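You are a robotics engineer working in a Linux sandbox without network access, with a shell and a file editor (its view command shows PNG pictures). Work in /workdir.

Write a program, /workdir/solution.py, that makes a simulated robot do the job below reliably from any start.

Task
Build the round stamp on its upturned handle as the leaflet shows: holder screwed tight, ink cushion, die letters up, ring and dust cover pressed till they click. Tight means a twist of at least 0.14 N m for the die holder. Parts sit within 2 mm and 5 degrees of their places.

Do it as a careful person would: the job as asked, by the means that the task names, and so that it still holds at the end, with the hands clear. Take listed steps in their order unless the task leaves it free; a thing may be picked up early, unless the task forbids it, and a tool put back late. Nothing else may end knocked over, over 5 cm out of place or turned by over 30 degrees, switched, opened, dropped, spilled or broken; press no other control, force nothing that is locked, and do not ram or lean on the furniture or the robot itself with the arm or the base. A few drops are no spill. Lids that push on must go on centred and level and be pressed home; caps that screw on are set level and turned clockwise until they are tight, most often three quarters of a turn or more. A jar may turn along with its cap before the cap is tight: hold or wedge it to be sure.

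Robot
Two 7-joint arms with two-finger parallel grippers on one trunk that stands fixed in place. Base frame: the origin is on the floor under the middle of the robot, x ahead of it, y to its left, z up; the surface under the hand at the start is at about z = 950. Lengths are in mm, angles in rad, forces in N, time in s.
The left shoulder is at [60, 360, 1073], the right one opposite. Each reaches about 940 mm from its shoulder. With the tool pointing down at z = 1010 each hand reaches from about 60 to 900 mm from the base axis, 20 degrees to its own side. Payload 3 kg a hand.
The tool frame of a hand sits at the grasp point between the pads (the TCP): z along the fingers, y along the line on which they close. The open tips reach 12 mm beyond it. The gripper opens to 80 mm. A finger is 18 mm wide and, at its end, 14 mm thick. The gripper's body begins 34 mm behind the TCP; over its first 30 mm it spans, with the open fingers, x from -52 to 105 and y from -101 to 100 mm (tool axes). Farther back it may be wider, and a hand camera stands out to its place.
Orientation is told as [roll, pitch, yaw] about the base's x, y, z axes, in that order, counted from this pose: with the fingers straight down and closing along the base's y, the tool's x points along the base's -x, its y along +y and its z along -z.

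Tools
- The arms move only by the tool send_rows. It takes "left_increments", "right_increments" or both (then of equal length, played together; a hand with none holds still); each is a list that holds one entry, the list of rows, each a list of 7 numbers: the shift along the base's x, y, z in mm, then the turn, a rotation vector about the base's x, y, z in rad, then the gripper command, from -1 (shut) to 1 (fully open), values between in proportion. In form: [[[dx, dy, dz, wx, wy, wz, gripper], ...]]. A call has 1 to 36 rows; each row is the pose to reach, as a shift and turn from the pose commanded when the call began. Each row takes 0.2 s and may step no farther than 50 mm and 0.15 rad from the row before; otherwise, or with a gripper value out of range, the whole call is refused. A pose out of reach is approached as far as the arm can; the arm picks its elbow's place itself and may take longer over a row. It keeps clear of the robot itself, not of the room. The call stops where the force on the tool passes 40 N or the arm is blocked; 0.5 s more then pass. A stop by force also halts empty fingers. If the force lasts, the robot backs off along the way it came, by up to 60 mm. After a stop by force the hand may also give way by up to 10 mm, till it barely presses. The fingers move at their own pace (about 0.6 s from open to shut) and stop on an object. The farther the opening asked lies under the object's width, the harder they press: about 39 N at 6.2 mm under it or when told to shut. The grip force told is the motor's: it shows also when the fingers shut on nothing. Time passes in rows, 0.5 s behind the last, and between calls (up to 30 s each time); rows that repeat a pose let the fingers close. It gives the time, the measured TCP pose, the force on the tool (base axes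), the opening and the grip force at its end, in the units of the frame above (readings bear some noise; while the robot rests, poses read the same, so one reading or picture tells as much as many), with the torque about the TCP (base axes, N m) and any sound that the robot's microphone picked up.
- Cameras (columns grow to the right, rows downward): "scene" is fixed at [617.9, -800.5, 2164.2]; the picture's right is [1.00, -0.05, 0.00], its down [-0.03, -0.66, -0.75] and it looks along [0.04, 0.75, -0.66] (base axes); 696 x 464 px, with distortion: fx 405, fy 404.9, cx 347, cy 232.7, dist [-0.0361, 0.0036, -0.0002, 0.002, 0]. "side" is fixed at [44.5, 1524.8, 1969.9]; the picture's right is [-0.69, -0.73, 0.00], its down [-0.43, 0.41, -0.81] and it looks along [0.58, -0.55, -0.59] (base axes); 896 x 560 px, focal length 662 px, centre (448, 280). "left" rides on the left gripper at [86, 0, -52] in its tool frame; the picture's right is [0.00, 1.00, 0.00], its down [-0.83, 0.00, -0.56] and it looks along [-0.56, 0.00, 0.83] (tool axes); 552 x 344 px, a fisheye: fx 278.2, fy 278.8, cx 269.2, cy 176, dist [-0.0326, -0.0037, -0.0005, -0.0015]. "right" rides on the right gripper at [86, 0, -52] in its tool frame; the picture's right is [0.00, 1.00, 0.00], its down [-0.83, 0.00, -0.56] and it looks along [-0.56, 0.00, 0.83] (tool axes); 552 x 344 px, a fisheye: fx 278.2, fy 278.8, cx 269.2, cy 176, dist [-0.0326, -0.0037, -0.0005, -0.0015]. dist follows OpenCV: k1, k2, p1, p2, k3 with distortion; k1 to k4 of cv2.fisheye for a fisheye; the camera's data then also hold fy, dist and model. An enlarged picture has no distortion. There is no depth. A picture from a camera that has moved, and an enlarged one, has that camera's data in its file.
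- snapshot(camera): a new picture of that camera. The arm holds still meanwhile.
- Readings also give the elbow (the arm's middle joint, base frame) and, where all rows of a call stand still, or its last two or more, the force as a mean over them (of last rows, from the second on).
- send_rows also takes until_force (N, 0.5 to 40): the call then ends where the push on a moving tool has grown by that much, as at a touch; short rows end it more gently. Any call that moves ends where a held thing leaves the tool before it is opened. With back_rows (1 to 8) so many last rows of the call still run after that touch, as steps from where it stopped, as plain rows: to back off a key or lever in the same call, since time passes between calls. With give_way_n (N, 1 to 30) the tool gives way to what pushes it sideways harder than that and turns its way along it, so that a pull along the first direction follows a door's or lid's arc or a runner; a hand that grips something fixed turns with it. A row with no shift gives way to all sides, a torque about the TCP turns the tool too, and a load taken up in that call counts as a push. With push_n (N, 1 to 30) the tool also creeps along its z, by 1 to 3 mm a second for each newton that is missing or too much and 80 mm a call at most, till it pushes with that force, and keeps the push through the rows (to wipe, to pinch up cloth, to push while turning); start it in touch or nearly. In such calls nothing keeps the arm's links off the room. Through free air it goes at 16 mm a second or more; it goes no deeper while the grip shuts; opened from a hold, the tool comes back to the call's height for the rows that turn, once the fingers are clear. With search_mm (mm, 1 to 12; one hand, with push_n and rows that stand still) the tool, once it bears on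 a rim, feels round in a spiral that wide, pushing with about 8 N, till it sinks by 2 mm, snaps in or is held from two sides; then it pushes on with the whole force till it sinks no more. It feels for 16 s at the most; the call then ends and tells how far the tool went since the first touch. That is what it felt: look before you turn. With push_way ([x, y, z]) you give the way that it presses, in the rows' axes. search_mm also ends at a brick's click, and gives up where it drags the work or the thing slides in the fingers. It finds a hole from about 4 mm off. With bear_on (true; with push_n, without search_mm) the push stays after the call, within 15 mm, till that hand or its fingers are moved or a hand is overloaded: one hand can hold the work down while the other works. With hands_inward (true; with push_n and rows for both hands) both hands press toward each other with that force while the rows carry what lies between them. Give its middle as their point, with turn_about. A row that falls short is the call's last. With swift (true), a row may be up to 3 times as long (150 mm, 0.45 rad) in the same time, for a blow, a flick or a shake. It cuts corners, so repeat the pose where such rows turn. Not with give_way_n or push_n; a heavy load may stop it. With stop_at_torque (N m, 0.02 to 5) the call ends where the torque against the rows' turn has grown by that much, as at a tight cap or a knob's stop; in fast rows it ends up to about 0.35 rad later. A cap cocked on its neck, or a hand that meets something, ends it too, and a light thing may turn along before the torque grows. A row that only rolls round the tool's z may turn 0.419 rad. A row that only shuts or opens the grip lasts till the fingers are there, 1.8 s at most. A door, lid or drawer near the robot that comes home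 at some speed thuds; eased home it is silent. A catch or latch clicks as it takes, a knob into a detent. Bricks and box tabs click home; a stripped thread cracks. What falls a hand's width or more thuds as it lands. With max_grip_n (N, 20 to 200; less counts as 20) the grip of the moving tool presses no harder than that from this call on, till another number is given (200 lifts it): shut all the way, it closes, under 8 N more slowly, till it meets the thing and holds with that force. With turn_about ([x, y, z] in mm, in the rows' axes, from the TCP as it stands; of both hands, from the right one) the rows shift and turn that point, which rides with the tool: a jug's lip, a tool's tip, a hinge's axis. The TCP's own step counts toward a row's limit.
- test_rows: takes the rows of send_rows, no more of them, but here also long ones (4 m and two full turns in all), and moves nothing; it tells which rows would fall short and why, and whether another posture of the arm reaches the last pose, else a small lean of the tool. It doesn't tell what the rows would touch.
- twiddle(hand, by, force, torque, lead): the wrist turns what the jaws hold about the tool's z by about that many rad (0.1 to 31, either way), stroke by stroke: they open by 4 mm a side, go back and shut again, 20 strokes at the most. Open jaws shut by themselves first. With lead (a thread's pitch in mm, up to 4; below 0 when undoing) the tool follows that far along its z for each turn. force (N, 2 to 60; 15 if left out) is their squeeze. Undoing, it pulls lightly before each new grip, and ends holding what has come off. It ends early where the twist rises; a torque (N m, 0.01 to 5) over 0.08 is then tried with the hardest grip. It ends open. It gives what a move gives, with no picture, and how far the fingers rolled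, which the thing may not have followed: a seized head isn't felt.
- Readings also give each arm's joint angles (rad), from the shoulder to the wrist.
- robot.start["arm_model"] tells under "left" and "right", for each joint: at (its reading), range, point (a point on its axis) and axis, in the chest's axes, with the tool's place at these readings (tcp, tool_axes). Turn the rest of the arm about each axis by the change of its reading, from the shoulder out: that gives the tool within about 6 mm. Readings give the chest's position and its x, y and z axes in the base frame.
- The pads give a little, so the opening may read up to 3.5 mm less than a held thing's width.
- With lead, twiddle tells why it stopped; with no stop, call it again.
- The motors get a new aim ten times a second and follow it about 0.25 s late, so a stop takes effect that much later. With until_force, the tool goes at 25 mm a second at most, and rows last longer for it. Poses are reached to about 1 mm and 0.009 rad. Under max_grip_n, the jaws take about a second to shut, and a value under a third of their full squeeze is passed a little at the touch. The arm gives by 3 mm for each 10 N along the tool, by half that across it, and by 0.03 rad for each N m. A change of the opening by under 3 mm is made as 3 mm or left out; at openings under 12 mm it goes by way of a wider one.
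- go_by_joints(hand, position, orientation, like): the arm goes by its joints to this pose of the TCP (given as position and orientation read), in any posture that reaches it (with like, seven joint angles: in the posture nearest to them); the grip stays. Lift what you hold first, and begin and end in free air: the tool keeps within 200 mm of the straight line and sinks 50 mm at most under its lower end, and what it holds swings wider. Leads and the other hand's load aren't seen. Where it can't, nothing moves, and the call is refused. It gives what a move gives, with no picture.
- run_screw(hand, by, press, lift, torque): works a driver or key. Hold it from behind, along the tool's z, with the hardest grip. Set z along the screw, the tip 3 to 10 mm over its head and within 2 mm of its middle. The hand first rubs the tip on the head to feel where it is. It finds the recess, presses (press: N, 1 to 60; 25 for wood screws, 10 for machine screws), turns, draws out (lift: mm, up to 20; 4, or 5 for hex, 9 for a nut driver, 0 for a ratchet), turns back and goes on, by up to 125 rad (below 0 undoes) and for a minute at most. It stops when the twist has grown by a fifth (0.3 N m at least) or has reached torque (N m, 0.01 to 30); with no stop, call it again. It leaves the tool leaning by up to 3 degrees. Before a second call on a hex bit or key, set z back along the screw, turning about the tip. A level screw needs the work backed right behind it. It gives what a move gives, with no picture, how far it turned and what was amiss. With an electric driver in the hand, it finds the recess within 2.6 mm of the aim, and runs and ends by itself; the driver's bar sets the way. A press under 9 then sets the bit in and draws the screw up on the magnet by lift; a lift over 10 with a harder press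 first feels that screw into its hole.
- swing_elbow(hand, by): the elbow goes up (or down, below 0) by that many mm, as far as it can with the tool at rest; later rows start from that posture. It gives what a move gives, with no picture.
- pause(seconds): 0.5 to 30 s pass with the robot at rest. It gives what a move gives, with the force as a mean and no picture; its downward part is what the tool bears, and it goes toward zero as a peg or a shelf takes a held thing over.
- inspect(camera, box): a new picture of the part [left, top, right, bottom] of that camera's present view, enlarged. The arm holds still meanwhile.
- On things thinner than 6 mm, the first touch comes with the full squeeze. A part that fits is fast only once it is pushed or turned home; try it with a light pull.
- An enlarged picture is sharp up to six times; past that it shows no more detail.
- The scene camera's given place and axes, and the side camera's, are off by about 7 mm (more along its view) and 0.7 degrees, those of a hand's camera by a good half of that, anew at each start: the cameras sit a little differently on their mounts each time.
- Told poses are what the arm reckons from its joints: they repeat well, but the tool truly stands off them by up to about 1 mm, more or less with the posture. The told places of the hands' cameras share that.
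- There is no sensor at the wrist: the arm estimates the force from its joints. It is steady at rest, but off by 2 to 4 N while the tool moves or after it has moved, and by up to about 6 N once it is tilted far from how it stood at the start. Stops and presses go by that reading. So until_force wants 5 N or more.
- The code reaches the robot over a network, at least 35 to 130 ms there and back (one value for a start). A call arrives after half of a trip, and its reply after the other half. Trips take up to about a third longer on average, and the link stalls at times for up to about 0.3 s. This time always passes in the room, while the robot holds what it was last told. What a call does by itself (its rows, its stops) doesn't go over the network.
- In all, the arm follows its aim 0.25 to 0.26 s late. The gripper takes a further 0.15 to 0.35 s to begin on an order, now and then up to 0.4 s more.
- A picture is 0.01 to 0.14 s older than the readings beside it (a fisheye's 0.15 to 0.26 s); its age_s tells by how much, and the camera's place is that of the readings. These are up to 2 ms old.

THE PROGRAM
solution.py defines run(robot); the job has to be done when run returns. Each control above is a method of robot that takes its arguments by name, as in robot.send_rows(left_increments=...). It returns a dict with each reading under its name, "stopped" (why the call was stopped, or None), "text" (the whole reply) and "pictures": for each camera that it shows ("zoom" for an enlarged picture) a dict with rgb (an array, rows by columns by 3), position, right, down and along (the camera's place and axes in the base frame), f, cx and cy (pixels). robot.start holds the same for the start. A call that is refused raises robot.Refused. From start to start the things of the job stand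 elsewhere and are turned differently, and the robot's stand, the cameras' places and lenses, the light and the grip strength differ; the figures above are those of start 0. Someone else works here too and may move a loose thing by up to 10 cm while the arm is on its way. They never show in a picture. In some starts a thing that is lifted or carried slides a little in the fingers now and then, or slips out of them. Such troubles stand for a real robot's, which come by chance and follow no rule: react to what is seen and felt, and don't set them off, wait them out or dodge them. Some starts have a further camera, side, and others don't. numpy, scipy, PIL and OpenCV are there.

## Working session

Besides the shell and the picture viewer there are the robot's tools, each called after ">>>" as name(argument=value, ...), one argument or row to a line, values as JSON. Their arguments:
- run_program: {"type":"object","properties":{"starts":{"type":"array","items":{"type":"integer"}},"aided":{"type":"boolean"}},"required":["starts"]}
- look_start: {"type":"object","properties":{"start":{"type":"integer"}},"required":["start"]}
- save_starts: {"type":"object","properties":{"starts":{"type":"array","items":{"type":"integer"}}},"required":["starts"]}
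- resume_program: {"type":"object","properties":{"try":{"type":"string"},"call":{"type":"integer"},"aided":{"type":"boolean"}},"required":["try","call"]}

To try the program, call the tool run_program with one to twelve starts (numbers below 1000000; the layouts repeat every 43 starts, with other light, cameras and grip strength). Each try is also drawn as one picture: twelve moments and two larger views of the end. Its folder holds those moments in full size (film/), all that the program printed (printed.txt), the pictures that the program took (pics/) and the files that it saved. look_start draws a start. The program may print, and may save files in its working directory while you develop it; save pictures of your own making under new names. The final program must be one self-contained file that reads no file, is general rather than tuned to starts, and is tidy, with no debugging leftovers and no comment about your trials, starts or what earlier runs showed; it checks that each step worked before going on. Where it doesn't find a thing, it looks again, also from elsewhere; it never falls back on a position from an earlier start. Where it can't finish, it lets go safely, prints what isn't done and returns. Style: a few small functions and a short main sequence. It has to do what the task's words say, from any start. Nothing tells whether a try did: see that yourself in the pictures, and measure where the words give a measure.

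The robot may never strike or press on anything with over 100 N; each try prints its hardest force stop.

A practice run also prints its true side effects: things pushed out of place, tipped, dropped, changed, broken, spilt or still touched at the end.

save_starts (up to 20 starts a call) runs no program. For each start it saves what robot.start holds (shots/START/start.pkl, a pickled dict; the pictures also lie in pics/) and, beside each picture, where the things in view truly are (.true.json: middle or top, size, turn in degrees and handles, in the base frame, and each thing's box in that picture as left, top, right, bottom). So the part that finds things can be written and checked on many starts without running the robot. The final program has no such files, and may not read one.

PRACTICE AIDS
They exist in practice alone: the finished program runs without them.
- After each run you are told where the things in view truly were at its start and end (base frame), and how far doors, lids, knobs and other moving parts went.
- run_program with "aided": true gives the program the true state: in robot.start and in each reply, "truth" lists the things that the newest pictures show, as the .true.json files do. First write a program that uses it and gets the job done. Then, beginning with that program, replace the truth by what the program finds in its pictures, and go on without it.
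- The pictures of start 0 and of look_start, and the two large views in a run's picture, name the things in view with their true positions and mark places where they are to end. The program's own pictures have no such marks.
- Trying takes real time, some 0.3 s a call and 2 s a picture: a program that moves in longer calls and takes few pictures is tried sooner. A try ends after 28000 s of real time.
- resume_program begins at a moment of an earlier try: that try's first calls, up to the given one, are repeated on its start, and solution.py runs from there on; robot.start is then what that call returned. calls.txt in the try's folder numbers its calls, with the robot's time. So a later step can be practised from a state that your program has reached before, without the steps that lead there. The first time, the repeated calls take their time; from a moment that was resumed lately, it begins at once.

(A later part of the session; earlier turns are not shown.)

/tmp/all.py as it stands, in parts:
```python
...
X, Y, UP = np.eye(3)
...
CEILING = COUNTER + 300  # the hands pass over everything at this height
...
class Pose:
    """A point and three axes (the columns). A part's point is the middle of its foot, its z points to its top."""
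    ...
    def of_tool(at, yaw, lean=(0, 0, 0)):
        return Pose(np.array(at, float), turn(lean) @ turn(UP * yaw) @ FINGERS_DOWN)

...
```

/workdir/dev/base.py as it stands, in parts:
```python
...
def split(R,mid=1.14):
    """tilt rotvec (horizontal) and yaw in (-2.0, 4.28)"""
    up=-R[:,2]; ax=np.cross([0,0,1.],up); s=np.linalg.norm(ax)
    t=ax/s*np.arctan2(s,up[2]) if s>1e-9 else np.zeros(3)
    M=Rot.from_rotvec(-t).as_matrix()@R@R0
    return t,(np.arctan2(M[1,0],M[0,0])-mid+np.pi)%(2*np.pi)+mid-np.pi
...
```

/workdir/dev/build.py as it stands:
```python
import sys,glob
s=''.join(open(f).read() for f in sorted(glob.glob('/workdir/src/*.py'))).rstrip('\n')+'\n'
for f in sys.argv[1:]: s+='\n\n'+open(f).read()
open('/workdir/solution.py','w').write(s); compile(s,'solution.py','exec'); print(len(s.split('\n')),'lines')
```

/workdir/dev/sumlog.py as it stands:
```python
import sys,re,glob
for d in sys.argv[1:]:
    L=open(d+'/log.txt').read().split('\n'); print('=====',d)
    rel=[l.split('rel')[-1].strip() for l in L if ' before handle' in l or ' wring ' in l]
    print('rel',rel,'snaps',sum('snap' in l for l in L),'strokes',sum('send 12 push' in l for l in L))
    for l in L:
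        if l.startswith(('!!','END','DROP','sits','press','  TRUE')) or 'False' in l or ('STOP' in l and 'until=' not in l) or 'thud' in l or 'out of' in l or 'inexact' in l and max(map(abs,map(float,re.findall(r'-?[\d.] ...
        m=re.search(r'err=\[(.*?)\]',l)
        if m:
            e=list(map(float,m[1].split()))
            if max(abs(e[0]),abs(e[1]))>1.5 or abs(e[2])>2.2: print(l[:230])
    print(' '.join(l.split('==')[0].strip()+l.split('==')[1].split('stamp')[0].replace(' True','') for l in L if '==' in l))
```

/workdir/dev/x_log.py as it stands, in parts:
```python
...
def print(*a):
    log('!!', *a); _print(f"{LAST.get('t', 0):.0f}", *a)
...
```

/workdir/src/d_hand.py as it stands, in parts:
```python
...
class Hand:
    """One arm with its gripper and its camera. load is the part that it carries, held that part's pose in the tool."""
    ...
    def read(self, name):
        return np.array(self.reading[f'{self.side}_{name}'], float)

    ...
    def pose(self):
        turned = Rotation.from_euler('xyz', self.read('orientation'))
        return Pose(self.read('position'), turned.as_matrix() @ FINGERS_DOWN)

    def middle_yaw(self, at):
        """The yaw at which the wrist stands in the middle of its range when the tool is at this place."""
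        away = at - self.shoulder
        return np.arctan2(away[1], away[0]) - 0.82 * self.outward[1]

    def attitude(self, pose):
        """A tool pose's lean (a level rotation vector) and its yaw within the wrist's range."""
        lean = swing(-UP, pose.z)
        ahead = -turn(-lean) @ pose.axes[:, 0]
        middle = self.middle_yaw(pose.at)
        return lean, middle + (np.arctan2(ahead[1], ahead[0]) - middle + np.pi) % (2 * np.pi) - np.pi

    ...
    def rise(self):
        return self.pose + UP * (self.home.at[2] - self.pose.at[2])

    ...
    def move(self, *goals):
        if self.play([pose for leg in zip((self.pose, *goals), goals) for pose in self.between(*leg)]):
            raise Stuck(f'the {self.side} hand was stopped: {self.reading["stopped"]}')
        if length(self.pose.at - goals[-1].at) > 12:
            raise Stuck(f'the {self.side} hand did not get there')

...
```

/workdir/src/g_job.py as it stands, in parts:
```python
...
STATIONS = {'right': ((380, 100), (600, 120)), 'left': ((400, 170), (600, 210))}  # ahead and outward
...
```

```bash
cd /workdir; python3 dev/sumlog.py runs/035_start* | grep -v "held thing left\|not in the fingers; look" | cut -c1-190
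```

```text
===== runs/035_start0
rel ['110.0', '109.0'] snaps 2 strokes 6
DROP handle
  98.8 r   send 5 p [ 418.4  -63.3 1044.9] yaw=1.50 F [ 3.  -0.5 -1. ] Tz -0.09 w 0.0 STOP is not in the fingers 
  TRUE handle=[ 415 -113  982]/0
DROP die holder off 5.6
 220.4 r   send 5 p [ 393.2   30.4 1053.7] yaw=1.67 F [-2.3  0.3 -0.9] Tz 0.25 w 0.0 STOP der is not in the fingers 
  TRUE handle=[395  23 982]/0 holder=[354 217 962]/0
sits die holder False
DROP ink cushion off 15.5
 541.2 r   send 5 p [ 405.4   27.6 1058.5] yaw=1.64 F [-0.5 -0.9 -0.2] Tz 0.11 w 0.0 STOP hion is not in the fingers 
  TRUE handle=[406  11 982]/0 cushion=[ 405   28 1032]/0
DROP rubber die off 17.8
 667.4 r   send 5 p [ 405.5   29.5 1056. ] yaw=1.64 F [ 1.8 -0.7  0.3] Tz 0.18 w 0.0 STOP die is not in the fingers 
  TRUE handle=[406  14 982]/0 die=[ 406   29 1033]/0
press rubber die the die holder is not where it was
!! the die holder is not where it was; looking again
  TRUE handle=[406  14 982]/0 die=[ 406   29 1033]/0
press rubber die the die holder is not where it was
!! the die holder is not where it was; looking again
  TRUE handle=[406  14 982]/0 die=[ 406   29 1033]/0
press rubber die False
!! the right hand did not get there; looking again
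  TRUE handle=[406  14 982]/0 ring=[ 418 -188  957]/0
sits retaining ring False
DROP retaining ring off 6.0
1080.0 r   send 5 p [ 405.6   20.7 1065.7] yaw=1.65 F [ 1.2  0.1 -0.9] Tz 0.14 w 0.0 STOP ng ring is not in the fingers 
  TRUE handle=[406  14 982]/0 ring=[ 407   16 1031]/16
sits retaining ring False
DROP flip dust cover
1236.9 l   send 12 p [ 424.1   88.8 1162.5] yaw=-3.12 F [ 0.   1.7 -0.7] Tz -0.1 w 69.9 STOP row 11 (left hand): the arm was blocked; the commanded pose is now the measured one 
!! the left hand was stopped: stopped in row 11 (left hand): the arm was blocked; the commanded pose is now the measured one; looking again
  TRUE handle=[407  13 982]/0 cover=[ 420 -192  959]/0
sits dust cover False
END rss 282 cpu 354
198.9 handle  509.6 die holder  638.2 ink cushion  951.8 rubber die  1197.8 retaining ring  1358.6 dust cover 
===== runs/035_start1
rel ['148.0', '148.0', '149.0'] snaps 0 strokes 6
  TRUE handle=[674 246 969]/102
DROP handle
 216.1 r   send 5 p [ 314.  -151.8 1044.6] yaw=1.51 F [ 0.9 -0.9 -0.1] Tz 0.05 w 0.0 STOP is not in the fingers 
!! the right hand has no free way; looking again
  TRUE handle=[ 313 -102  982]/0
DROP die holder off 14.9
 345.1 l   send 5 p [ 316.    24.9 1054.2] yaw=-1.72 F [-0.2  0.1 -1.6] Tz -0.21 w 0.0 STOP der is not in the fingers 
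  TRUE handle=[318  40 982]/0 holder=[ 311  -14 1041]/1
sits die holder False
 423.7 r #75 look die holder share [0.53 0.89 0.52] at=[299.3  -65.49 975.07] d=[-0.21 -0.98 -6.36] tilt=180.0 err=[-11.7  -51.49 -78.18] ttilt=1
 653.7 l   send 4 p [ 325.7   27.3 1027.7] yaw=-0.91 F [ 1.7 -1.   1.3] Tz -0.17 w 42.7 STOP row 4 (left hand): the force on the tool passed its limit at 40 N (the readings are from after th
 653.7 l wring False handle [327.0, 27.0, 982.0] 82.0 holder [327.0, 27.0, 1016.0] -130.0 rel 148.0
DROP ink cushion off 2.4
 708.2 l   send 5 p [ 326.7   22.4 1056.1] yaw=-1.71 F [3.3 1.1 0.4] Tz -0.22 w 0.0 STOP hion is not in the fingers 
  TRUE handle=[327  26 982]/0 cushion=[ 328   27 1021]/0
DROP rubber die off 12.8
 817.5 l   send 5 p [ 325.5   12.6 1056.7] yaw=-1.72 F [ 1.7 -0.4  0.1] Tz -0.24 w 0.0 STOP die is not in the fingers 
  TRUE handle=[328  26 982]/0 die=[ 325   13 1033]/0
press rubber die the die holder is not where it was
!! the die holder is not where it was; looking again
  TRUE handle=[328  26 982]/0 die=[ 325   13 1033]/0
press rubber die the die holder is not where it was
!! the die holder is not where it was; looking again
  TRUE handle=[328  26 982]/0 die=[ 325   13 1033]/0
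press rubber die the die holder is not where it was
!! the die holder is not where it was; looking again
  TRUE handle=[328  26 982]/0 die=[ 325   13 1033]/0
press rubber die the die holder is not where it was
!! the die holder is not where it was; looking again
  TRUE handle=[328  26 982]/0 die=[ 325   13 1033]/0
press rubber die the die holder is not where it was
!! the die holder is not where it was; looking again
  TRUE handle=[328  26 982]/0 die=[ 325   13 1033]/0
press rubber die the die holder is not where it was
!! the die holder is not where it was; looking again
1278.8 == rubber die False stamp [326.54  12.41 950.  ]
!! Not built in: rubber die, retaining ring, dust cover
END rss 286 cpu 427
317.9 handle  684.7 die holder  795.5 ink cushion  1278.8 rubber die False 
===== runs/035_start2
rel ['283.0', '283.0'] snaps 2 strokes 6
  92.8 l #20 hold handle share [0.4] off=[ 0.  0. -0.] z=[-0.  0. -1.] w=27.8 err=[2.09 0.06 0.8 ] ttilt=5 the handle is not made out in the fingers
DROP flip die holder
!! the fingers did not get a proper hold of the die holder; looking again
 144.8 l #23 hold die holder share [0.53] off=[ -9.91   0.21 -19.77] z=[ 0.11 -0.    0.99] w=42.8 err=[ 0.56 -9.11 -4.29] ttilt=2 
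  TRUE handle=[311 -52 982]/0 holder=[321 161 962]/0
sits die holder False
DROP ink cushion off 29.4
 455.9 l   send 5 p [ 310.7  -95.3 1057.4] yaw=-1.84 F [ 1.4 -0.7 -0.7] Tz -0.23 w 0.0 STOP hion is not in the fingers 
  TRUE handle=[318 -67 982]/0 cushion=[ 303 -119 1047]/0
press ink cushion False
 553.5 r #72 look ink cushion share [0.97 0.97 0.81] at=[ 262.75 -185.4   949.57] d=[-0.62  3.08  5.99] tilt=0.0 err=[-40.25 -66.4  -93.93] ttilt=0
!! the ink cushion sits askew in the fingers; looking again
  TRUE handle=[318 -67 982]/0 cushion=[314 136 988]/179
press ink cushion False
 669.1 r #92 look ink cushion share [0.89 0.89 0.89] at=[313.77 136.61 949.49] d=[-0.55 -0.07  6.8 ] tilt=0.0 err=[ -0.23   0.61 -35.01] ttilt=179
DROP rubber die off 4.0
 725.0 r   send 5 p [ 317.5  -62.8 1056. ] yaw=1.66 F [0.  0.4 0.8] Tz 0.05 w 0.0 STOP die is not in the fingers 
  TRUE handle=[317 -67 982]/0 die=[ 318  -64 1031]/9
DROP retaining ring off 0.4
 843.0 r   send 5 p [ 316.9  -62.9 1066.7] yaw=1.67 F [1.  0.7 0.6] Tz 0.23 w 0.0 STOP ng ring is not in the fingers 
  TRUE handle=[317 -67 982]/0 ring=[ 317  -67 1025]/0
sits retaining ring the retaining ring is nowhere to be seen
!! the retaining ring is nowhere to be seen; looking again
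  TRUE handle=[317 -67 982]/0 ring=[ 317  -67 1025]/0
sits retaining ring True
DROP flip dust cover
1046.6 l   send 5 p [330.4 136.5 990.8] yaw=-1.51 F [ 3.4 -0.2  1. ] Tz -0.24 w 0.0 STOP ver is not in the fingers 
  TRUE handle=[317 -67 982]/0 cover=[330 137 959]/180
sits dust cover False
END rss 284 cpu 286
101.4 handle  434.6 die holder  703.7 ink cushion  819.8 rubber die  996.4 retaining ring  1181.6 dust cover 
===== runs/035_start3
rel [] snaps 0 strokes 0
DROP handle
  97.5 l   send 5 p [ 366.4   -4.1 1044.6] yaw=-1.69 F [0.4 1.  0.5] Tz -0.03 w 0.0 STOP is not in the fingers 
  TRUE handle=[361 -60 982]/0
DROP die holder off 29.7
 216.8 r   send 3 p [ 343.   112.5 1054.7] yaw=1.82 F [-0.3  2.3 -2.9] Tz 0.02 w 51.0  ['heard: thud']
 219.0 r   send 5 p [ 343.   112.5 1054.7] yaw=1.82 F [-0.3  2.4 -3. ] Tz 0.03 w 0.0 STOP der is not in the fingers 
  TRUE handle=[350  83 982]/0 holder=[117 227 752]/0
sits die holder False
!! the die holder is not where it was; looking again
  TRUE handle=[350  83 982]/0 holder=[117 227 752]/0
sits die holder the die holder is nowhere to be seen
!! the die holder is nowhere to be seen; looking again
  TRUE handle=[350  83 982]/0 holder=[117 227 752]/0
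sits die holder the die holder is nowhere to be seen
!! the die holder is nowhere to be seen; looking again
  TRUE handle=[350  83 982]/0 holder=[117 227 752]/0
sits die holder False
!! the die holder is not where it was; looking again
  TRUE handle=[350  83 982]/0 holder=[117 227 752]/0
sits die holder the die holder is nowhere to be seen
!! the die holder is nowhere to be seen; looking again
  TRUE handle=[350  83 982]/0 holder=[117 227 752]/0
sits die holder the die holder is nowhere to be seen
!! the die holder is nowhere to be seen; looking again
 611.5 == die holder False stamp [351.2  86.1 950. ]
!! Not built in: die holder, ink cushion, rubber die, retaining ring, dust cover
END rss 282 cpu 325
195.3 handle  611.5 die holder False 
```

```bash
cd /workdir && awk '($1>950 && $1<990) || ($1>1215 && $1<1262)' runs/035_start0/log.txt | grep "^ *[0-9]" | cut -c1-210; echo; awk '($1>80 && $1<265)' runs/035_start1/log.txt | grep "^ *[0-9]"| cut -c1-210; echo; awk '($1>550 && $1<580)' runs/035_start2/log.txt | grep "^ *[0-9]"| cut -c1-210; awk '($1>1100 && $1<1165)' runs/035_start2/log.txt | grep "^ *[0-9]"| cut -c1-210
```

```text
 950.6 l   send 20 until=6 p [ 406.5   13.9 1045.7] yaw=-1.60 F [-1.1  0.8  5.4] Tz 0.08 w 0.0  
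 950.6 l   back from [ 406.5   13.9 1045.7]
 951.8 == rubber die True stamp [406.51  13.86 950.84]
 960.4 r #150 look retaining ring share [0.9] at=[760.61 -86.24 958.94] d=[-2.49  0.92 -0.28] tilt=0.0 err=[-0.39  0.76  0.34] ttilt=0
 965.9 r   send 14 until=6 p [760.9 -85.9 977.2] yaw=2.36 F [-0.5 -0.9 -0.8] Tz 0.26 w 64.6  
 971.5 r grip retaining ring [760.  -85.9 977.7] lean [-0. -0.] yaw=2.36 w 47.8 F [ 0.4 -1.   0.5] 
 976.6 r #151 hold retaining ring share [0.91] off=[-0.34 -0.    0.49] z=[ 0.02 -0.   -1.  ] w=47.8 err=[0.53 0.7  0.31] ttilt=0 
 981.0 r   send 19 until=6 p [ 418.1 -187.9  969.1] yaw=1.27 F [ 0.6  1.1 -1.6] Tz 0.28 w 47.8 STOP row 12  
 982.3 r   send 11 until=7 p [ 418.1 -187.6  969.1] yaw=1.26 F [ 0.6  0.8 -1.7] Tz 0.25 w 47.8 STOP row 3 ( 
 984.5 r   back from [ 418.1 -187.6  969.1]
1217.0 r   send 13 until=6 p [ 812.9 -222.8  980.1] yaw=0.24 F [ 0.9 -0.3 -0.6] Tz 0.23 w 70.1  
1222.5 r grip dust cover [ 813.1 -223.6  980.2] lean [0.1 0. ] yaw=0.24 w 53.0 F [ 1.1 -0.7 -1.4] 
1236.9 l   send 12 p [ 424.1   88.8 1162.5] yaw=-3.12 F [ 0.   1.7 -0.7] Tz -0.1 w 69.9 STOP row 11 (left hand): the arm was blocked; the commanded pose is now the measured one 
1238.7 l   back from [ 423.7   89.  1162.6]
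1248.9 r #193 hold dust cover share [0.47] off=[ -1.19  -0.05 -14.16] z=[0.28 0.   0.96] w=52.8 err=[ 0.27  0.63 -1.07] ttilt=17 
1253.1 r   send 19 until=6 p [ 418.7 -186.4  980. ] yaw=1.26 F [-0.6 -2.  -0.2] Tz 0.35 w 52.8 STOP row 11  
1254.5 r   send 10 until=7 p [ 418.7 -186.7  979.5] yaw=1.27 F [-0.5 -2.  -1.7] Tz 0.2 w 52.8 STOP row 4 ( 
1256.5 r   back from [ 418.9 -186.5  979.6]

  84.7 l   send 14 until=6 p [ 576.6  230.4 1003.7] yaw=-1.57 F [ 1.6 -0.3  1.5] Tz -0.02 w 46.1  
  87.9 l grip handle [ 576.8  230.2 1004.2] lean [-0. -0.] yaw=-1.57 w 27.6 F [ 1.9 -0.2  1.1] 
  89.1 l   send 4 p [ 576.7  230.  1049.9] yaw=-1.57 F [0.7 0.6 0. ] Tz -0.27 w 0.0 STOP row 4 (left hand): the held thing left the tool; the commanded pose is now the measured one 
  91.2 l   back from [ 576.7  230.  1049.8]
 134.1 survey handle=[645. 240. 975.]/102 holder=[636. 128. 955.]/13 cushion=[588.  -8. 969.]/1 die=[598. -87. 971.]/10 ring=[ 714. -119.  956.]/12 cover=[545. 100. 957.]/16
 168.5 l #36 look handle share [0.43 0.87 0.87] at=[643.34 239.95 976.16] d=[-1.65 -0.04  0.85] tilt=103.0 err=[ 0.08 -0.84 -0.06] ttilt=102
 173.9 l   send 13 until=6 p [650.3 240.9 978.4] yaw=0.14 F [0.9 2.7 0.8] Tz -0.03 w 61.0  
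 177.3 l grip handle [650.7 240.8 978. ] lean [ 0.13 -0.21] yaw=0.14 w 44.7 F [2.  2.4 0.9] 
 185.0 l #37 hold handle share [0.98] off=[  7.38  -0.07 -53.88] z=[-0.88 -0.    0.48] w=44.7 err=[-0.93 -0.05 -1.28] ttilt=28 
 193.2 r   send 14 until=6 p [ 428.9  -26.6 1180.9] yaw=3.15 F [-0.2 -1.5 -0.2] Tz -0.02 w 46.1  
 198.9 r grip handle [ 428.7  -26.8 1181.1] lean [ 0.51 -0.  ] yaw=3.14 w 28.0 F [ 0.3 -0.8 -0.8] 
 200.9 l   back from [ 429.4    0.3 1139.9]
 216.1 r   send 5 p [ 314.  -151.8 1044.6] yaw=1.51 F [ 0.9 -0.9 -0.1] Tz 0.05 w 0.0 STOP is not in the fingers 
 218.1 r   back from [ 314.  -151.8 1044.6]
 221.7 r   back from [ 312.4 -184.5 1082.8]
 263.5 survey handle=[ 313. -102.  949.]/0 holder=[636. 128. 955.]/13 cushion=[587.  -8. 969.]/2 die=[598. -88. 971.]/4 ring=[ 714. -119.  956.]/11 cover=[544. 100. 956.]/15

 553.5 r #72 look ink cushion share [0.97 0.97 0.81] at=[ 262.75 -185.4   949.57] d=[-0.62  3.08  5.99] tilt=0.0 err=[-40.25 -66.4  -93.93] ttilt=0
 558.5 r   send 13 until=6 p [ 262.5 -181.5  966.6] yaw=1.57 F [-0.6 -0.8  0.6] Tz 0.4 w 53.8  
 561.8 r grip ink cushion [ 262.5 -181.4  966.7] lean [-0.3 -0. ] yaw=1.57 w 36.0 F [-0.7 -0.1  0.9] 
 565.6 r #73 hold ink cushion share [0.9] off=[ 1.61 -0.1   2.04] z=[ 0.28  0.   -0.96] w=36.0 err=[0.51 0.25 0.61] ttilt=180 
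 565.6 r lower the ink cushion sits askew in the fingers (76, array([-4.45, 52.4 , 93.11]))
 567.7 r #74 hold ink cushion share [0.89] off=[ 1.71 -0.09  1.96] z=[ 0.27  0.   -0.96] w=36.0 err=[-0.12 -0.6   0.39] ttilt=179 
 571.9 r   send 19 until=6 p [311.9 142.6 966.6] yaw=1.92 F [1.1 0.9 1.7] Tz 0.17 w 36.0 STOP row 11  
 573.2 r   send 11 until=7 p [312.  142.7 966.6] yaw=1.92 F [0.3 1.5 1.8] Tz 0.18 w 36.0 STOP row 4 ( 
 575.1 r   back from [312.  142.7 966.6]
1115.0 l #169 look dust cover share [0.71 0.72 0.71] at=[329.51 136.95 967.39] d=[-0.2  -0.57  5.19] tilt=180.0 err=[-0.49 -0.05 -0.51] ttilt=180
1120.4 l   send 14 until=6 p [329.6 137.  969.2] yaw=-1.58 F [ 2.2 -1.1  0.3] Tz -0.14 w 69.8  
1123.7 l grip dust cover [329.6 136.9 969.3] lean [-0. -0.] yaw=-1.57 w 52.8 F [ 2.5 -0.8  0.7] 
1128.9 l #170 hold dust cover share [0.68] off=[  0.01   0.08 -18.66] z=[ 0.01 -0.    1.  ] w=52.8 err=[ 0.58  0.36 -0.11] ttilt=90 
1138.5 r   send 13 until=6 p [ 381.   -22.5 1179.7] yaw=3.14 F [0.6 0.8 3.5] Tz 0.68 w 69.8  
1143.9 r grip dust cover [ 380.4  -21.8 1180.1] lean [ 1.57 -0.  ] yaw=3.13 w 52.8 F [-0.1 -0.1  4.8] 
1145.7 l   back from [ 380.   -0. 1180.]
1155.6 r #171 hold dust cover share [0.64] off=[-0.93 -0.1  -0.15] z=[ 0. -0. -1.] w=52.8 err=[0.27 0.18 0.14] ttilt=1 
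1155.6 r #172 look retaining ring share [0.81] at=[ 317.4   -66.93 1016.05] d=[-0.07  1.1  -0.15] tilt=0.0 err=[ 0.4   0.07 -0.55] ttilt=0
1162.0 r   send 21 until=6 p [ 317.5  -67.4 1041.3] yaw=1.67 F [-0.1  0.6  1.9] Tz 0.23 w 52.8 STOP row 21  
1163.3 r   send 4 until=7 p [ 317.9  -67.6 1041. ] yaw=1.67 F [-0.7  1.9  7.6] Tz 0.24 w 52.8  
1163.3 r lower True (71.5, array([ 0.49,  0.34, 71.  ]))
```

```bash
cd /workdir && ls runs/035_start0 | grep -v pkl; grep -n "97[0-6]\.[0-9]" runs/035_start0/calls.txt | cut -c1-300 | head; grep -n "92[1-7]\.[0-9]" runs/034_start26/calls.txt | cut -c1-300 | head
```

```text
calls.txt
film
film.png
log.txt
pics
printed.txt
solution.py
517:517 971.5 s send_rows
518:518 972.5 s send_rows
519:519 976.6 s send_rows
520:520 976.7 s inspect
497:497 921.6 s send_rows
498:498 923.6 s send_rows
499:499 925.1 s send_rows
```

```bash
cd /workdir && cat > solution.py <<'EOF'
def run(robot):
    print(robot.start['text'])
    print(robot.pause(seconds=1)['text'])
EOF
```

```text
(no output)
```

>>> resume_program(
  try="runs/035_start0",
  call=518,
)

```text
start 0: the program ran to its end; ended at 974 s after 1 calls; force stops 0; side effects: rs ring is still touched; picture: runs/036_start0/film.png
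truly, at the start (base frame, mm): stamp handle middle [686.0, 52.0, 982.0], turned -61.0 degrees; ink cushion middle [686.0, -147.0, 973.0], turned -94.0 degrees; rubber die middle [680.0, -227.0, 974.0], turned -94.0 degrees; die holder middle [640.0, -55.0, 970.0], turned 42.0 degrees; retaining ring middle [761.0, -87.0, 966.0], turned -136.0 degrees; dust cover middle [812.0, -223.0, 966.0], turned 42.0 degrees; copia fiel stamp middle [558.0, -150.0, 980.0], turned -90.0 degrees; round stamp leaflet middle [751.0, 329.0, 1083.0], turned -92.0 degrees; invoice book middle [578.0, 150.0, 954.0], turned -90.0 degrees; ink pad middle [570.0, -280.0, 957.0], turned -90.0 degrees; pagado stamp middle [558.0, -50.0, 980.0], turned -90.0 degrees; order book middle [578.0, 350.0, 954.0], turned -90.0 degrees; stamp parts board middle [726.0, -150.0, 960.0], turned -94.0 degrees; highlighter middle [987.0, 124.0, 1051.0], turned 19.0 degrees; red jar lid middle [1015.0, 134.0, 1124.0], turned -90.0 degrees; highlighter middle [995.0, 156.0, 1038.0], turned -48.0 degrees
truly, at the end (base frame, mm): stamp handle middle [406.0, 14.0, 982.0], turned -77.0 degrees; ink cushion middle [407.0, 13.0, 1021.0], turned -81.0 degrees; rubber die middle [406.0, 13.0, 1028.0], turned -118.0 degrees; die holder middle [406.0, 14.0, 1016.0], turned 33.0 degrees; retaining ring middle [760.0, -87.0, 994.0], turned -136.0 degrees; dust cover middle [812.0, -223.0, 966.0], turned 42.0 degrees; stamp parts board middle [726.0, -150.0, 960.0], turned -94.0 degrees; pagado stamp middle [558.0, -50.0, 980.0], turned -90.0 degrees; copia fiel stamp middle [558.0, -150.0, 980.0], turned -90.0 degrees; white pen box middle [1000.0, -6.0, 1037.0], turned -90.0 degrees; fineliner middle [1006.0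, -30.0, 1045.0], turned -90.0 degrees; fineliner middle [1006.0, -14.0, 1045.0], turned -90.0 degrees; gel pen middle [1016.0, -112.0, 1057.0], turned 173.0 degrees; fineliner middle [1006.0, 2.0, 1045.0], turned -90.0 degrees; gel pen middle [1018.0, -129.0, 1054.0], turned -159.0 degrees; gel pen middle [1022.0, -96.0, 1051.0], turned 145.0 degrees
truly, parts that move: tape dispenser roll turns from 0 (shut) to 360 (open) degrees: 0 at the start, 0 to 0 on the way, 0 at the end
t: 972.5
left_position: [299.8, 399.7, 1284.9]
left_orientation: [0.0, 0.0, -1.569]
left_ft_force: [-0.5, 1.1, -1.4]
left_torque: [0.14, -0.04, -0.02]
left_grip_width: 0.0
left_finger_force: 30.2
left_joint angles: [0.614, -1.04, -0.346, 2.258, -0.312, 1.881, -1.232]
left_elbow: [-114.0, 517.2, 1300.1]
right_position: [759.9, -86.6, 1005.7]
right_orientation: [0.002, 0.003, 2.357]
right_ft_force: [-0.5, -2.1, -2.7]
right_torque: [0.11, 0.0, -0.15]
right_grip_width: 47.8
right_finger_force: 39.3
right_joint angles: [2.859, -1.288, -1.623, 1.075, -1.3, 1.662, -1.559]
right_elbow: [375.9, -365.9, 1157.1]
right hand out of reach, approached as far as the arm can: row 2 (row 2: joint 1 at its end (1 is at the shoulder); short by 17.0 mm and 0.0 rad)
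right joints allow a turn about the tool's z of: [3.491, -2.094]
chest position: [-0.1, 0.0, 1073.1]
chest axes: [[1.0, 0.0, 0.0], [0.0, 1.0, 0.0], [0.0, 0.0, 1.0]]
t: 974.1
left_position: [299.8, 399.7, 1284.9]
left_orientation: [0.0, 0.0, -1.569]
left_ft_force: [-0.7, 1.3, -1.4]
left_mean force: [-0.61, 1.13, -1.35]
left_torque: [0.12, -0.06, -0.03]
left_grip_width: 0.0
left_finger_force: 30.0
left_joint angles: [0.614, -1.04, -0.346, 2.258, -0.312, 1.88, -1.232]
left_elbow: [-114.0, 517.2, 1300.1]
right_position: [760.0, -86.7, 1005.6]
right_orientation: [0.002, 0.003, 2.357]
right_ft_force: [-0.5, -2.1, -2.8]
right_mean force: [-0.49, -2.08, -2.77]
right_torque: [0.12, -0.01, -0.15]
right_grip_width: 47.8
right_finger_force: 38.4
right_joint angles: [2.859, -1.29, -1.623, 1.075, -1.302, 1.662, -1.559]
right_elbow: [375.9, -365.9, 1157.1]
chest position: [-0.1, -0.1, 1073.1]
chest axes: [[1.0, 0.0, 0.0], [0.0, 1.0, 0.0], [0.0, 0.0, 1.0]]
```

```bash
cd /workdir && cat > dev/x_post.py <<'EOF'
import os
np.set_printoptions(precision=2, suppress=True, linewidth=220)
def run(robot):
    seed = int(os.getcwd().split('start')[-1]); rng = np.random.default_rng(1)
    f = open('log.txt', 'w')
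    hands = [Hand(robot, 'right'), Hand(robot, 'left')]
    def show(h, tag):
        extra = [l for l in h.reading['text'].split('\n') if 'out of reach' in l]
        print(h.side[0], tag, h.pose.at.round(), f'{h.attitude(h.pose)[1] - h.middle_yaw(h.pose.at):.1f}', h.read('joint angles'), h.read('elbow').round(), extra, file=f, flush=True)
    for h in hands:
        print(robot.start['arm_model'][h.side]['range'], file=f)
        h.move(h.rise(), h.home); show(h, 'home')
    for h in hands:
        for k in range(9):
            far = np.array([rng.uniform(560, 780), rng.uniform(-60, 200) * h.outward[1], 1230])
            near = np.array([rng.uniform(310, 440), rng.uniform(-60, 60), 1100])
            try:
                h.move(Pose.of_tool(far, h.middle_yaw(far) + rng.uniform(-2, 2))); h.move(h.pose + -UP * 130); show(h, 'far ')
                h.move(Pose.of_tool(near, h.middle_yaw(near))); show(h, 'near')
            except Stuck as e:
                show(h, str(e))
            if k % 3 == 2:
                h.move(h.rise(), h.home); show(h, 'home')
                if seed == 6:
                    h.reading = robot.swing_elbow(hand=h.side, by=300); show(h, 'swng')
EOF
python3 dev/build.py dev/x_post.py
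```

```text
1116 lines
```

>>> run_program(
  starts=[4,6],
  aided=true,
)

```text
start 4: the program crashed; ended at 31 s after 10 calls; force stops 0; side effects: none; picture: runs/037_start4/film.png
truly, at the start (base frame, mm): stamp handle middle [600.0, 113.0, 982.0], turned -116.0 degrees; ink cushion middle [579.0, -120.0, 973.0], turned -85.0 degrees; rubber die middle [586.0, -199.0, 974.0], turned -85.0 degrees; die holder middle [545.0, -3.0, 971.0], turned -127.0 degrees; retaining ring middle [705.0, -71.0, 965.0], turned 18.0 degrees; dust cover middle [663.0, -212.0, 968.0], turned 27.0 degrees; invoice book middle [478.0, 200.0, 954.0], turned -90.0 degrees; ink pad middle [470.0, -230.0, 957.0], turned -90.0 degrees; stamp parts board middle [619.0, -116.0, 960.0], turned -85.0 degrees; copia fiel stamp middle [458.0, -100.0, 980.0], turned -90.0 degrees; round stamp leaflet middle [680.0, 374.0, 1083.0], turned -92.0 degrees; pagado stamp middle [458.0, 0.0, 980.0], turned -90.0 degrees; tape dispenser roll middle [790.0, -324.0, 1022.0], turned to 0.0 degrees (shut 0.0, open 360.0); tape dispenser middle [745.0, -321.0, 989.0], turned -94.0 degrees; order book middle [478.0, 400.0, 954.0], turned -90.0 degrees; pink counter display middle [904.0, -311.0, 1092.0], turned -90.0 degrees
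truly, at the end (base frame, mm): stamp handle middle [600.0, 113.0, 982.0], turned -116.0 degrees; ink cushion middle [579.0, -120.0, 973.0], turned -85.0 degrees; rubber die middle [586.0, -199.0, 974.0], turned -85.0 degrees; die holder middle [545.0, -3.0, 971.0], turned -127.0 degrees; retaining ring middle [705.0, -71.0, 965.0], turned 18.0 degrees; dust cover middle [663.0, -212.0, 968.0], turned 27.0 degrees; gel pen middle [916.0, -62.0, 1057.0], turned 173.0 degrees; gel pen middle [918.0, -79.0, 1054.0], turned -159.0 degrees; gel pen middle [922.0, -46.0, 1051.0], turned 145.0 degrees; gel pen middle [928.0, -93.0, 1051.0], turned -132.0 degrees; fineliner middle [906.0, 20.0, 1045.0], turned -90.0 degrees; gel pen middle [935.0, -35.0, 1054.0], turned 118.0 degrees; gel pen middle [943.0, -102.0, 1057.0], turned -104.0 degrees; fineliner middle [906.0, 36.0, 1045.0], turned -90.0 degrees; stamp parts board middle [619.0, -116.0, 960.0], turned -85.0 degrees; fineliner middle [922.0, 20.0, 1045.0], turned -90.0 degrees
truly, parts that move: tape dispenser roll turns from 0 (shut) to 360 (open) degrees: 0 at the start, 0 to 0 on the way, 0 at the end
Traceback (most recent call last):
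  File "solution.py", line 1113, in run
    h.move(h.rise(), h.home); show(h, 'home')
    ~~~~~~^^^^^^^^^^^^^^^^^^
  File "solution.py", line 428, in move
    raise Stuck(f'the {self.side} hand did not get there')
<run_path>.Stuck: the right hand did not get there

start 6: the program crashed; ended at 31 s after 10 calls; force stops 0; side effects: none; picture: runs/037_start6/film.png
truly, at the start (base frame, mm): stamp handle middle [660.0, 110.0, 982.0], turned -75.0 degrees; ink cushion middle [635.0, -88.0, 973.0], turned -96.0 degrees; rubber die middle [626.0, -168.0, 974.0], turned -96.0 degrees; die holder middle [675.0, 15.0, 971.0], turned 6.0 degrees; retaining ring middle [757.0, -49.0, 966.0], turned -82.0 degrees; dust cover middle [743.0, -211.0, 965.0], turned 23.0 degrees; copia fiel stamp middle [508.0, -100.0, 980.0], turned -90.0 degrees; ink pad middle [520.0, -230.0, 957.0], turned -90.0 degrees; round stamp leaflet middle [770.0, 383.0, 1083.0], turned -92.0 degrees; pagado stamp middle [508.0, 0.0, 980.0], turned -90.0 degrees; invoice book middle [528.0, 200.0, 954.0], turned -90.0 degrees; red jar lid middle [965.0, 184.0, 1124.0], turned -90.0 degrees; stamp parts board middle [674.0, -92.0, 960.0], turned -96.0 degrees; order book middle [528.0, 400.0, 954.0], turned -90.0 degrees; highlighter middle [937.0, 174.0, 1051.0], turned 19.0 degrees; highlighter middle [945.0, 206.0, 1038.0], turned -48.0 degrees
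truly, at the end (base frame, mm): stamp handle middle [660.0, 110.0, 982.0], turned -75.0 degrees; ink cushion middle [635.0, -88.0, 973.0], turned -96.0 degrees; rubber die middle [626.0, -168.0, 974.0], turned -96.0 degrees; die holder middle [675.0, 15.0, 971.0], turned 6.0 degrees; retaining ring middle [757.0, -49.0, 966.0], turned -82.0 degrees; dust cover middle [743.0, -211.0, 965.0], turned 23.0 degrees; stamp parts board middle [674.0, -92.0, 960.0], turned -96.0 degrees; gel pen middle [966.0, -62.0, 1057.0], turned 173.0 degrees; gel pen middle [968.0, -79.0, 1054.0], turned -159.0 degrees; gel pen middle [972.0, -46.0, 1051.0], turned 145.0 degrees; fineliner middle [956.0, 20.0, 1045.0], turned -90.0 degrees; gel pen middle [978.0, -93.0, 1051.0], turned -132.0 degrees; fineliner middle [956.0, 36.0, 1045.0], turned -90.0 degrees; gel pen middle [985.0, -34.0, 1054.0], turned 118.0 degrees; gel pen middle [993.0, -101.0, 1057.0], turned -104.0 degrees; fineliner middle [956.0, 52.0, 1045.0], turned -90.0 degrees
truly, parts that move: tape dispenser roll turns from 0 (shut) to 360 (open) degrees: 0 at the start, 0 to 0 on the way, 0 at the end
Traceback (most recent call last):
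  File "solution.py", line 1113, in run
    h.move(h.rise(), h.home); show(h, 'home')
    ~~~~~~^^^^^^^^^^^^^^^^^^
  File "solution.py", line 428, in move
    raise Stuck(f'the {self.side} hand did not get there')
<run_path>.Stuck: the right hand did not get there
```

```bash
cd /workdir && cat runs/037_start4/log.txt | cut -c1-200; echo; grep -A2 "home" runs/037_start6/log.txt | cut -c1-200
```

```text
[[-2.86234, 2.86234], [-1.72788, 1.72788], [-2.86234, 2.86234], [0.10472, 3.03687], [-2.86234, 2.86234], [-0.57596, 3.12414], [-3.64774, 2.07694]]
r home [ 300. -400. 1285.] 0.9 [ 0.42 -0.99 -0.27  2.27 -0.23  1.84 -1.37] [-132. -470. 1313.] []
[[-2.86234, 2.86234], [-1.72788, 1.72788], [-2.86234, 2.86234], [0.10472, 3.03687], [-2.86234, 2.86234], [-0.57596, 3.12414], [-3.64774, 2.07694]]
l home [ 300.  400. 1285.] -0.9 [ 0.43 -0.99 -0.28  2.27 -0.24  1.84 -1.36] [-131.  473. 1312.] []
r far  [ 672. -188. 1100.] -0.7 [ 0.35  0.25 -0.08  1.67  0.02  1.22 -0.08] [ 211. -313. 1359.] []
r near [ 328.   54. 1100.] -0.0 [ 0.7  -0.19  0.28  2.2   0.05  1.12 -0.86] [  59. -331. 1398.] []
r far  [ 654. -156. 1100.] -1.9 [ 0.38  0.23 -0.05  1.7   0.01  1.22  1.06] [ 202. -308. 1362.] []
r near [ 363.    6. 1101.] -0.0 [ 0.67 -0.24  0.19  2.26  0.05  1.12 -0.86] [  52. -346. 1399.] []
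r the right hand did not get there [ 713.  -76. 1225.] -0.7 [ 0.42  0.78 -0.02  0.5   0.02  1.86 -0.08] [ 317. -248. 1241.] ['right hand out of reach, approached as far as the arm can: row 10 (row 10:

r home [ 300. -400. 1285.] 0.9 [ 0.54 -1.02 -0.32  2.26 -0.28  1.86 -1.29] [-122. -499. 1306.] []
[[-2.86234, 2.86234], [-1.72788, 1.72788], [-2.86234, 2.86234], [0.10472, 3.03687], [-2.86234, 2.86234], [-0.57596, 3.12414], [-3.64774, 2.07694]]
l home [ 300.  400. 1284.] -0.9 [ 0.24 -0.95 -0.19  2.28 -0.16  1.81 -1.49] [-142.  425. 1322.] []
r far  [ 673. -187. 1101.] -0.7 [ 0.47  0.26 -0.22  1.66  0.05  1.23 -0.1 ] [ 209. -304. 1358.] []
r near [ 328.   54. 1100.] -0.0 [ 0.92 -0.18  0.08  2.2   0.02  1.13 -0.83] [  69. -338. 1399.] []
```

```bash
cd /workdir && cat > dev/x_post.py <<'EOF'
import os
np.set_printoptions(precision=2, suppress=True, linewidth=220)
def run(robot):
    seed = int(os.getcwd().split('start')[-1]); rng = np.random.default_rng(1)
    f = open('log.txt', 'w')
    hands = [Hand(robot, 'right'), Hand(robot, 'left')]
    def show(h, tag):
        extra = [l[-70:] for l in h.reading['text'].split('\n') if 'out of reach' in l]
        print(h.side[0], tag, h.pose.at.round(), f'{h.attitude(h.pose)[1] - h.middle_yaw(h.pose.at):.1f}', h.read('joint angles'), h.read('elbow').round(), extra, file=f, flush=True)
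    for h in hands:
        h.move(h.rise(), h.home); show(h, 'home')
    h = hands[0]
    for k in range(15):
        far = np.array([rng.uniform(560, 740), rng.uniform(-40, 200) * h.outward[1], 1080])
        near = np.array([rng.uniform(310, 440), rng.uniform(-60, 60), 1080])
        try:
            h.move(Pose.of_tool(far, h.middle_yaw(far) + rng.uniform(-2, 2))); show(h, 'far ')
            h.move(Pose.of_tool(near, h.middle_yaw(near))); show(h, 'near')
            if k % 3 == 2:
                h.move(h.home); show(h, 'home')
                if seed == 6:
                    h.reading = robot.swing_elbow(hand=h.side, by=300); show(h, 'swng')
                if k % 6 == 5:
                    for ahead, out in STATIONS[h.side]:
                        for x, y in ((0, 0), (0, 60), (60, 60), (60, 0)):
                            h.move(Pose.of_tool(X * (ahead + x) + h.outward * (out + y) + UP * (CEILING + 20), np.pi, -0.55 * Y))
                        show(h, 'stat')
                    h.move(h.home); show(h, 'home')
                    if seed == 6:
                        h.reading = robot.swing_elbow(hand=h.side, by=300); show(h, 'swng')
        except Stuck as e:
            show(h, str(e))
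EOF
python3 dev/build.py dev/x_post.py
```

```text
1123 lines
```

>>> run_program(
  starts=[4,6],
  aided=true,
)

```text
start 4: the program ran to its end; ended at 158 s after 55 calls; force stops 0; side effects: none; picture: runs/038_start4/film.png
truly, at the start (base frame, mm): stamp handle middle [600.0, 113.0, 982.0], turned -116.0 degrees; ink cushion middle [579.0, -120.0, 973.0], turned -85.0 degrees; rubber die middle [586.0, -199.0, 974.0], turned -85.0 degrees; die holder middle [545.0, -3.0, 971.0], turned -127.0 degrees; retaining ring middle [705.0, -71.0, 965.0], turned 18.0 degrees; dust cover middle [663.0, -212.0, 968.0], turned 27.0 degrees; invoice book middle [478.0, 200.0, 954.0], turned -90.0 degrees; ink pad middle [470.0, -230.0, 957.0], turned -90.0 degrees; stamp parts board middle [619.0, -116.0, 960.0], turned -85.0 degrees; copia fiel stamp middle [458.0, -100.0, 980.0], turned -90.0 degrees; round stamp leaflet middle [680.0, 374.0, 1083.0], turned -92.0 degrees; pagado stamp middle [458.0, 0.0, 980.0], turned -90.0 degrees; tape dispenser roll middle [790.0, -324.0, 1022.0], turned to 0.0 degrees (shut 0.0, open 360.0); tape dispenser middle [745.0, -321.0, 989.0], turned -94.0 degrees; order book middle [478.0, 400.0, 954.0], turned -90.0 degrees; pink counter display middle [904.0, -311.0, 1092.0], turned -90.0 degrees
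truly, at the end (base frame, mm): stamp handle middle [600.0, 113.0, 982.0], turned -116.0 degrees; ink cushion middle [579.0, -120.0, 973.0], turned -85.0 degrees; rubber die middle [586.0, -199.0, 974.0], turned -85.0 degrees; die holder middle [545.0, -3.0, 971.0], turned -127.0 degrees; retaining ring middle [705.0, -71.0, 965.0], turned 18.0 degrees; dust cover middle [663.0, -212.0, 968.0], turned 27.0 degrees; order book middle [478.0, 400.0, 954.0], turned -90.0 degrees; ink pad middle [470.0, -230.0, 957.0], turned -90.0 degrees; invoice book middle [478.0, 200.0, 954.0], turned -90.0 degrees; bank card middle [475.0, 600.0, 951.0], turned -98.0 degrees; round stamp leaflet middle [680.0, 374.0, 1083.0], turned -92.0 degrees
truly, parts that move: tape dispenser roll turns from 0 (shut) to 360 (open) degrees: 0 at the start, 0 to 0 on the way, 0 at the end

start 6: the program ran to its end; ended at 165 s after 62 calls; force stops 0; side effects: none; picture: runs/038_start6/film.png
truly, at the start (base frame, mm): stamp handle middle [660.0, 110.0, 982.0], turned -75.0 degrees; ink cushion middle [635.0, -88.0, 973.0], turned -96.0 degrees; rubber die middle [626.0, -168.0, 974.0], turned -96.0 degrees; die holder middle [675.0, 15.0, 971.0], turned 6.0 degrees; retaining ring middle [757.0, -49.0, 966.0], turned -82.0 degrees; dust cover middle [743.0, -211.0, 965.0], turned 23.0 degrees; copia fiel stamp middle [508.0, -100.0, 980.0], turned -90.0 degrees; ink pad middle [520.0, -230.0, 957.0], turned -90.0 degrees; round stamp leaflet middle [770.0, 383.0, 1083.0], turned -92.0 degrees; pagado stamp middle [508.0, 0.0, 980.0], turned -90.0 degrees; invoice book middle [528.0, 200.0, 954.0], turned -90.0 degrees; red jar lid middle [965.0, 184.0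, 1124.0], turned -90.0 degrees; stamp parts board middle [674.0, -92.0, 960.0], turned -96.0 degrees; order book middle [528.0, 400.0, 954.0], turned -90.0 degrees; highlighter middle [937.0, 174.0, 1051.0], turned 19.0 degrees; highlighter middle [945.0, 206.0, 1038.0], turned -48.0 degrees
truly, at the end (base frame, mm): stamp handle middle [660.0, 110.0, 982.0], turned -75.0 degrees; ink cushion middle [635.0, -88.0, 973.0], turned -96.0 degrees; rubber die middle [626.0, -168.0, 974.0], turned -96.0 degrees; die holder middle [675.0, 15.0, 971.0], turned 6.0 degrees; retaining ring middle [757.0, -49.0, 966.0], turned -82.0 degrees; dust cover middle [743.0, -211.0, 965.0], turned 23.0 degrees; order book middle [528.0, 400.0, 954.0], turned -90.0 degrees; ink pad middle [520.0, -230.0, 957.0], turned -90.0 degrees; invoice book middle [528.0, 200.0, 954.0], turned -90.0 degrees; bank card middle [525.0, 600.0, 951.0], turned -98.0 degrees
truly, parts that move: tape dispenser roll turns from 0 (shut) to 360 (open) degrees: 0 at the start, 0 to 0 on the way, 0 at the end
```

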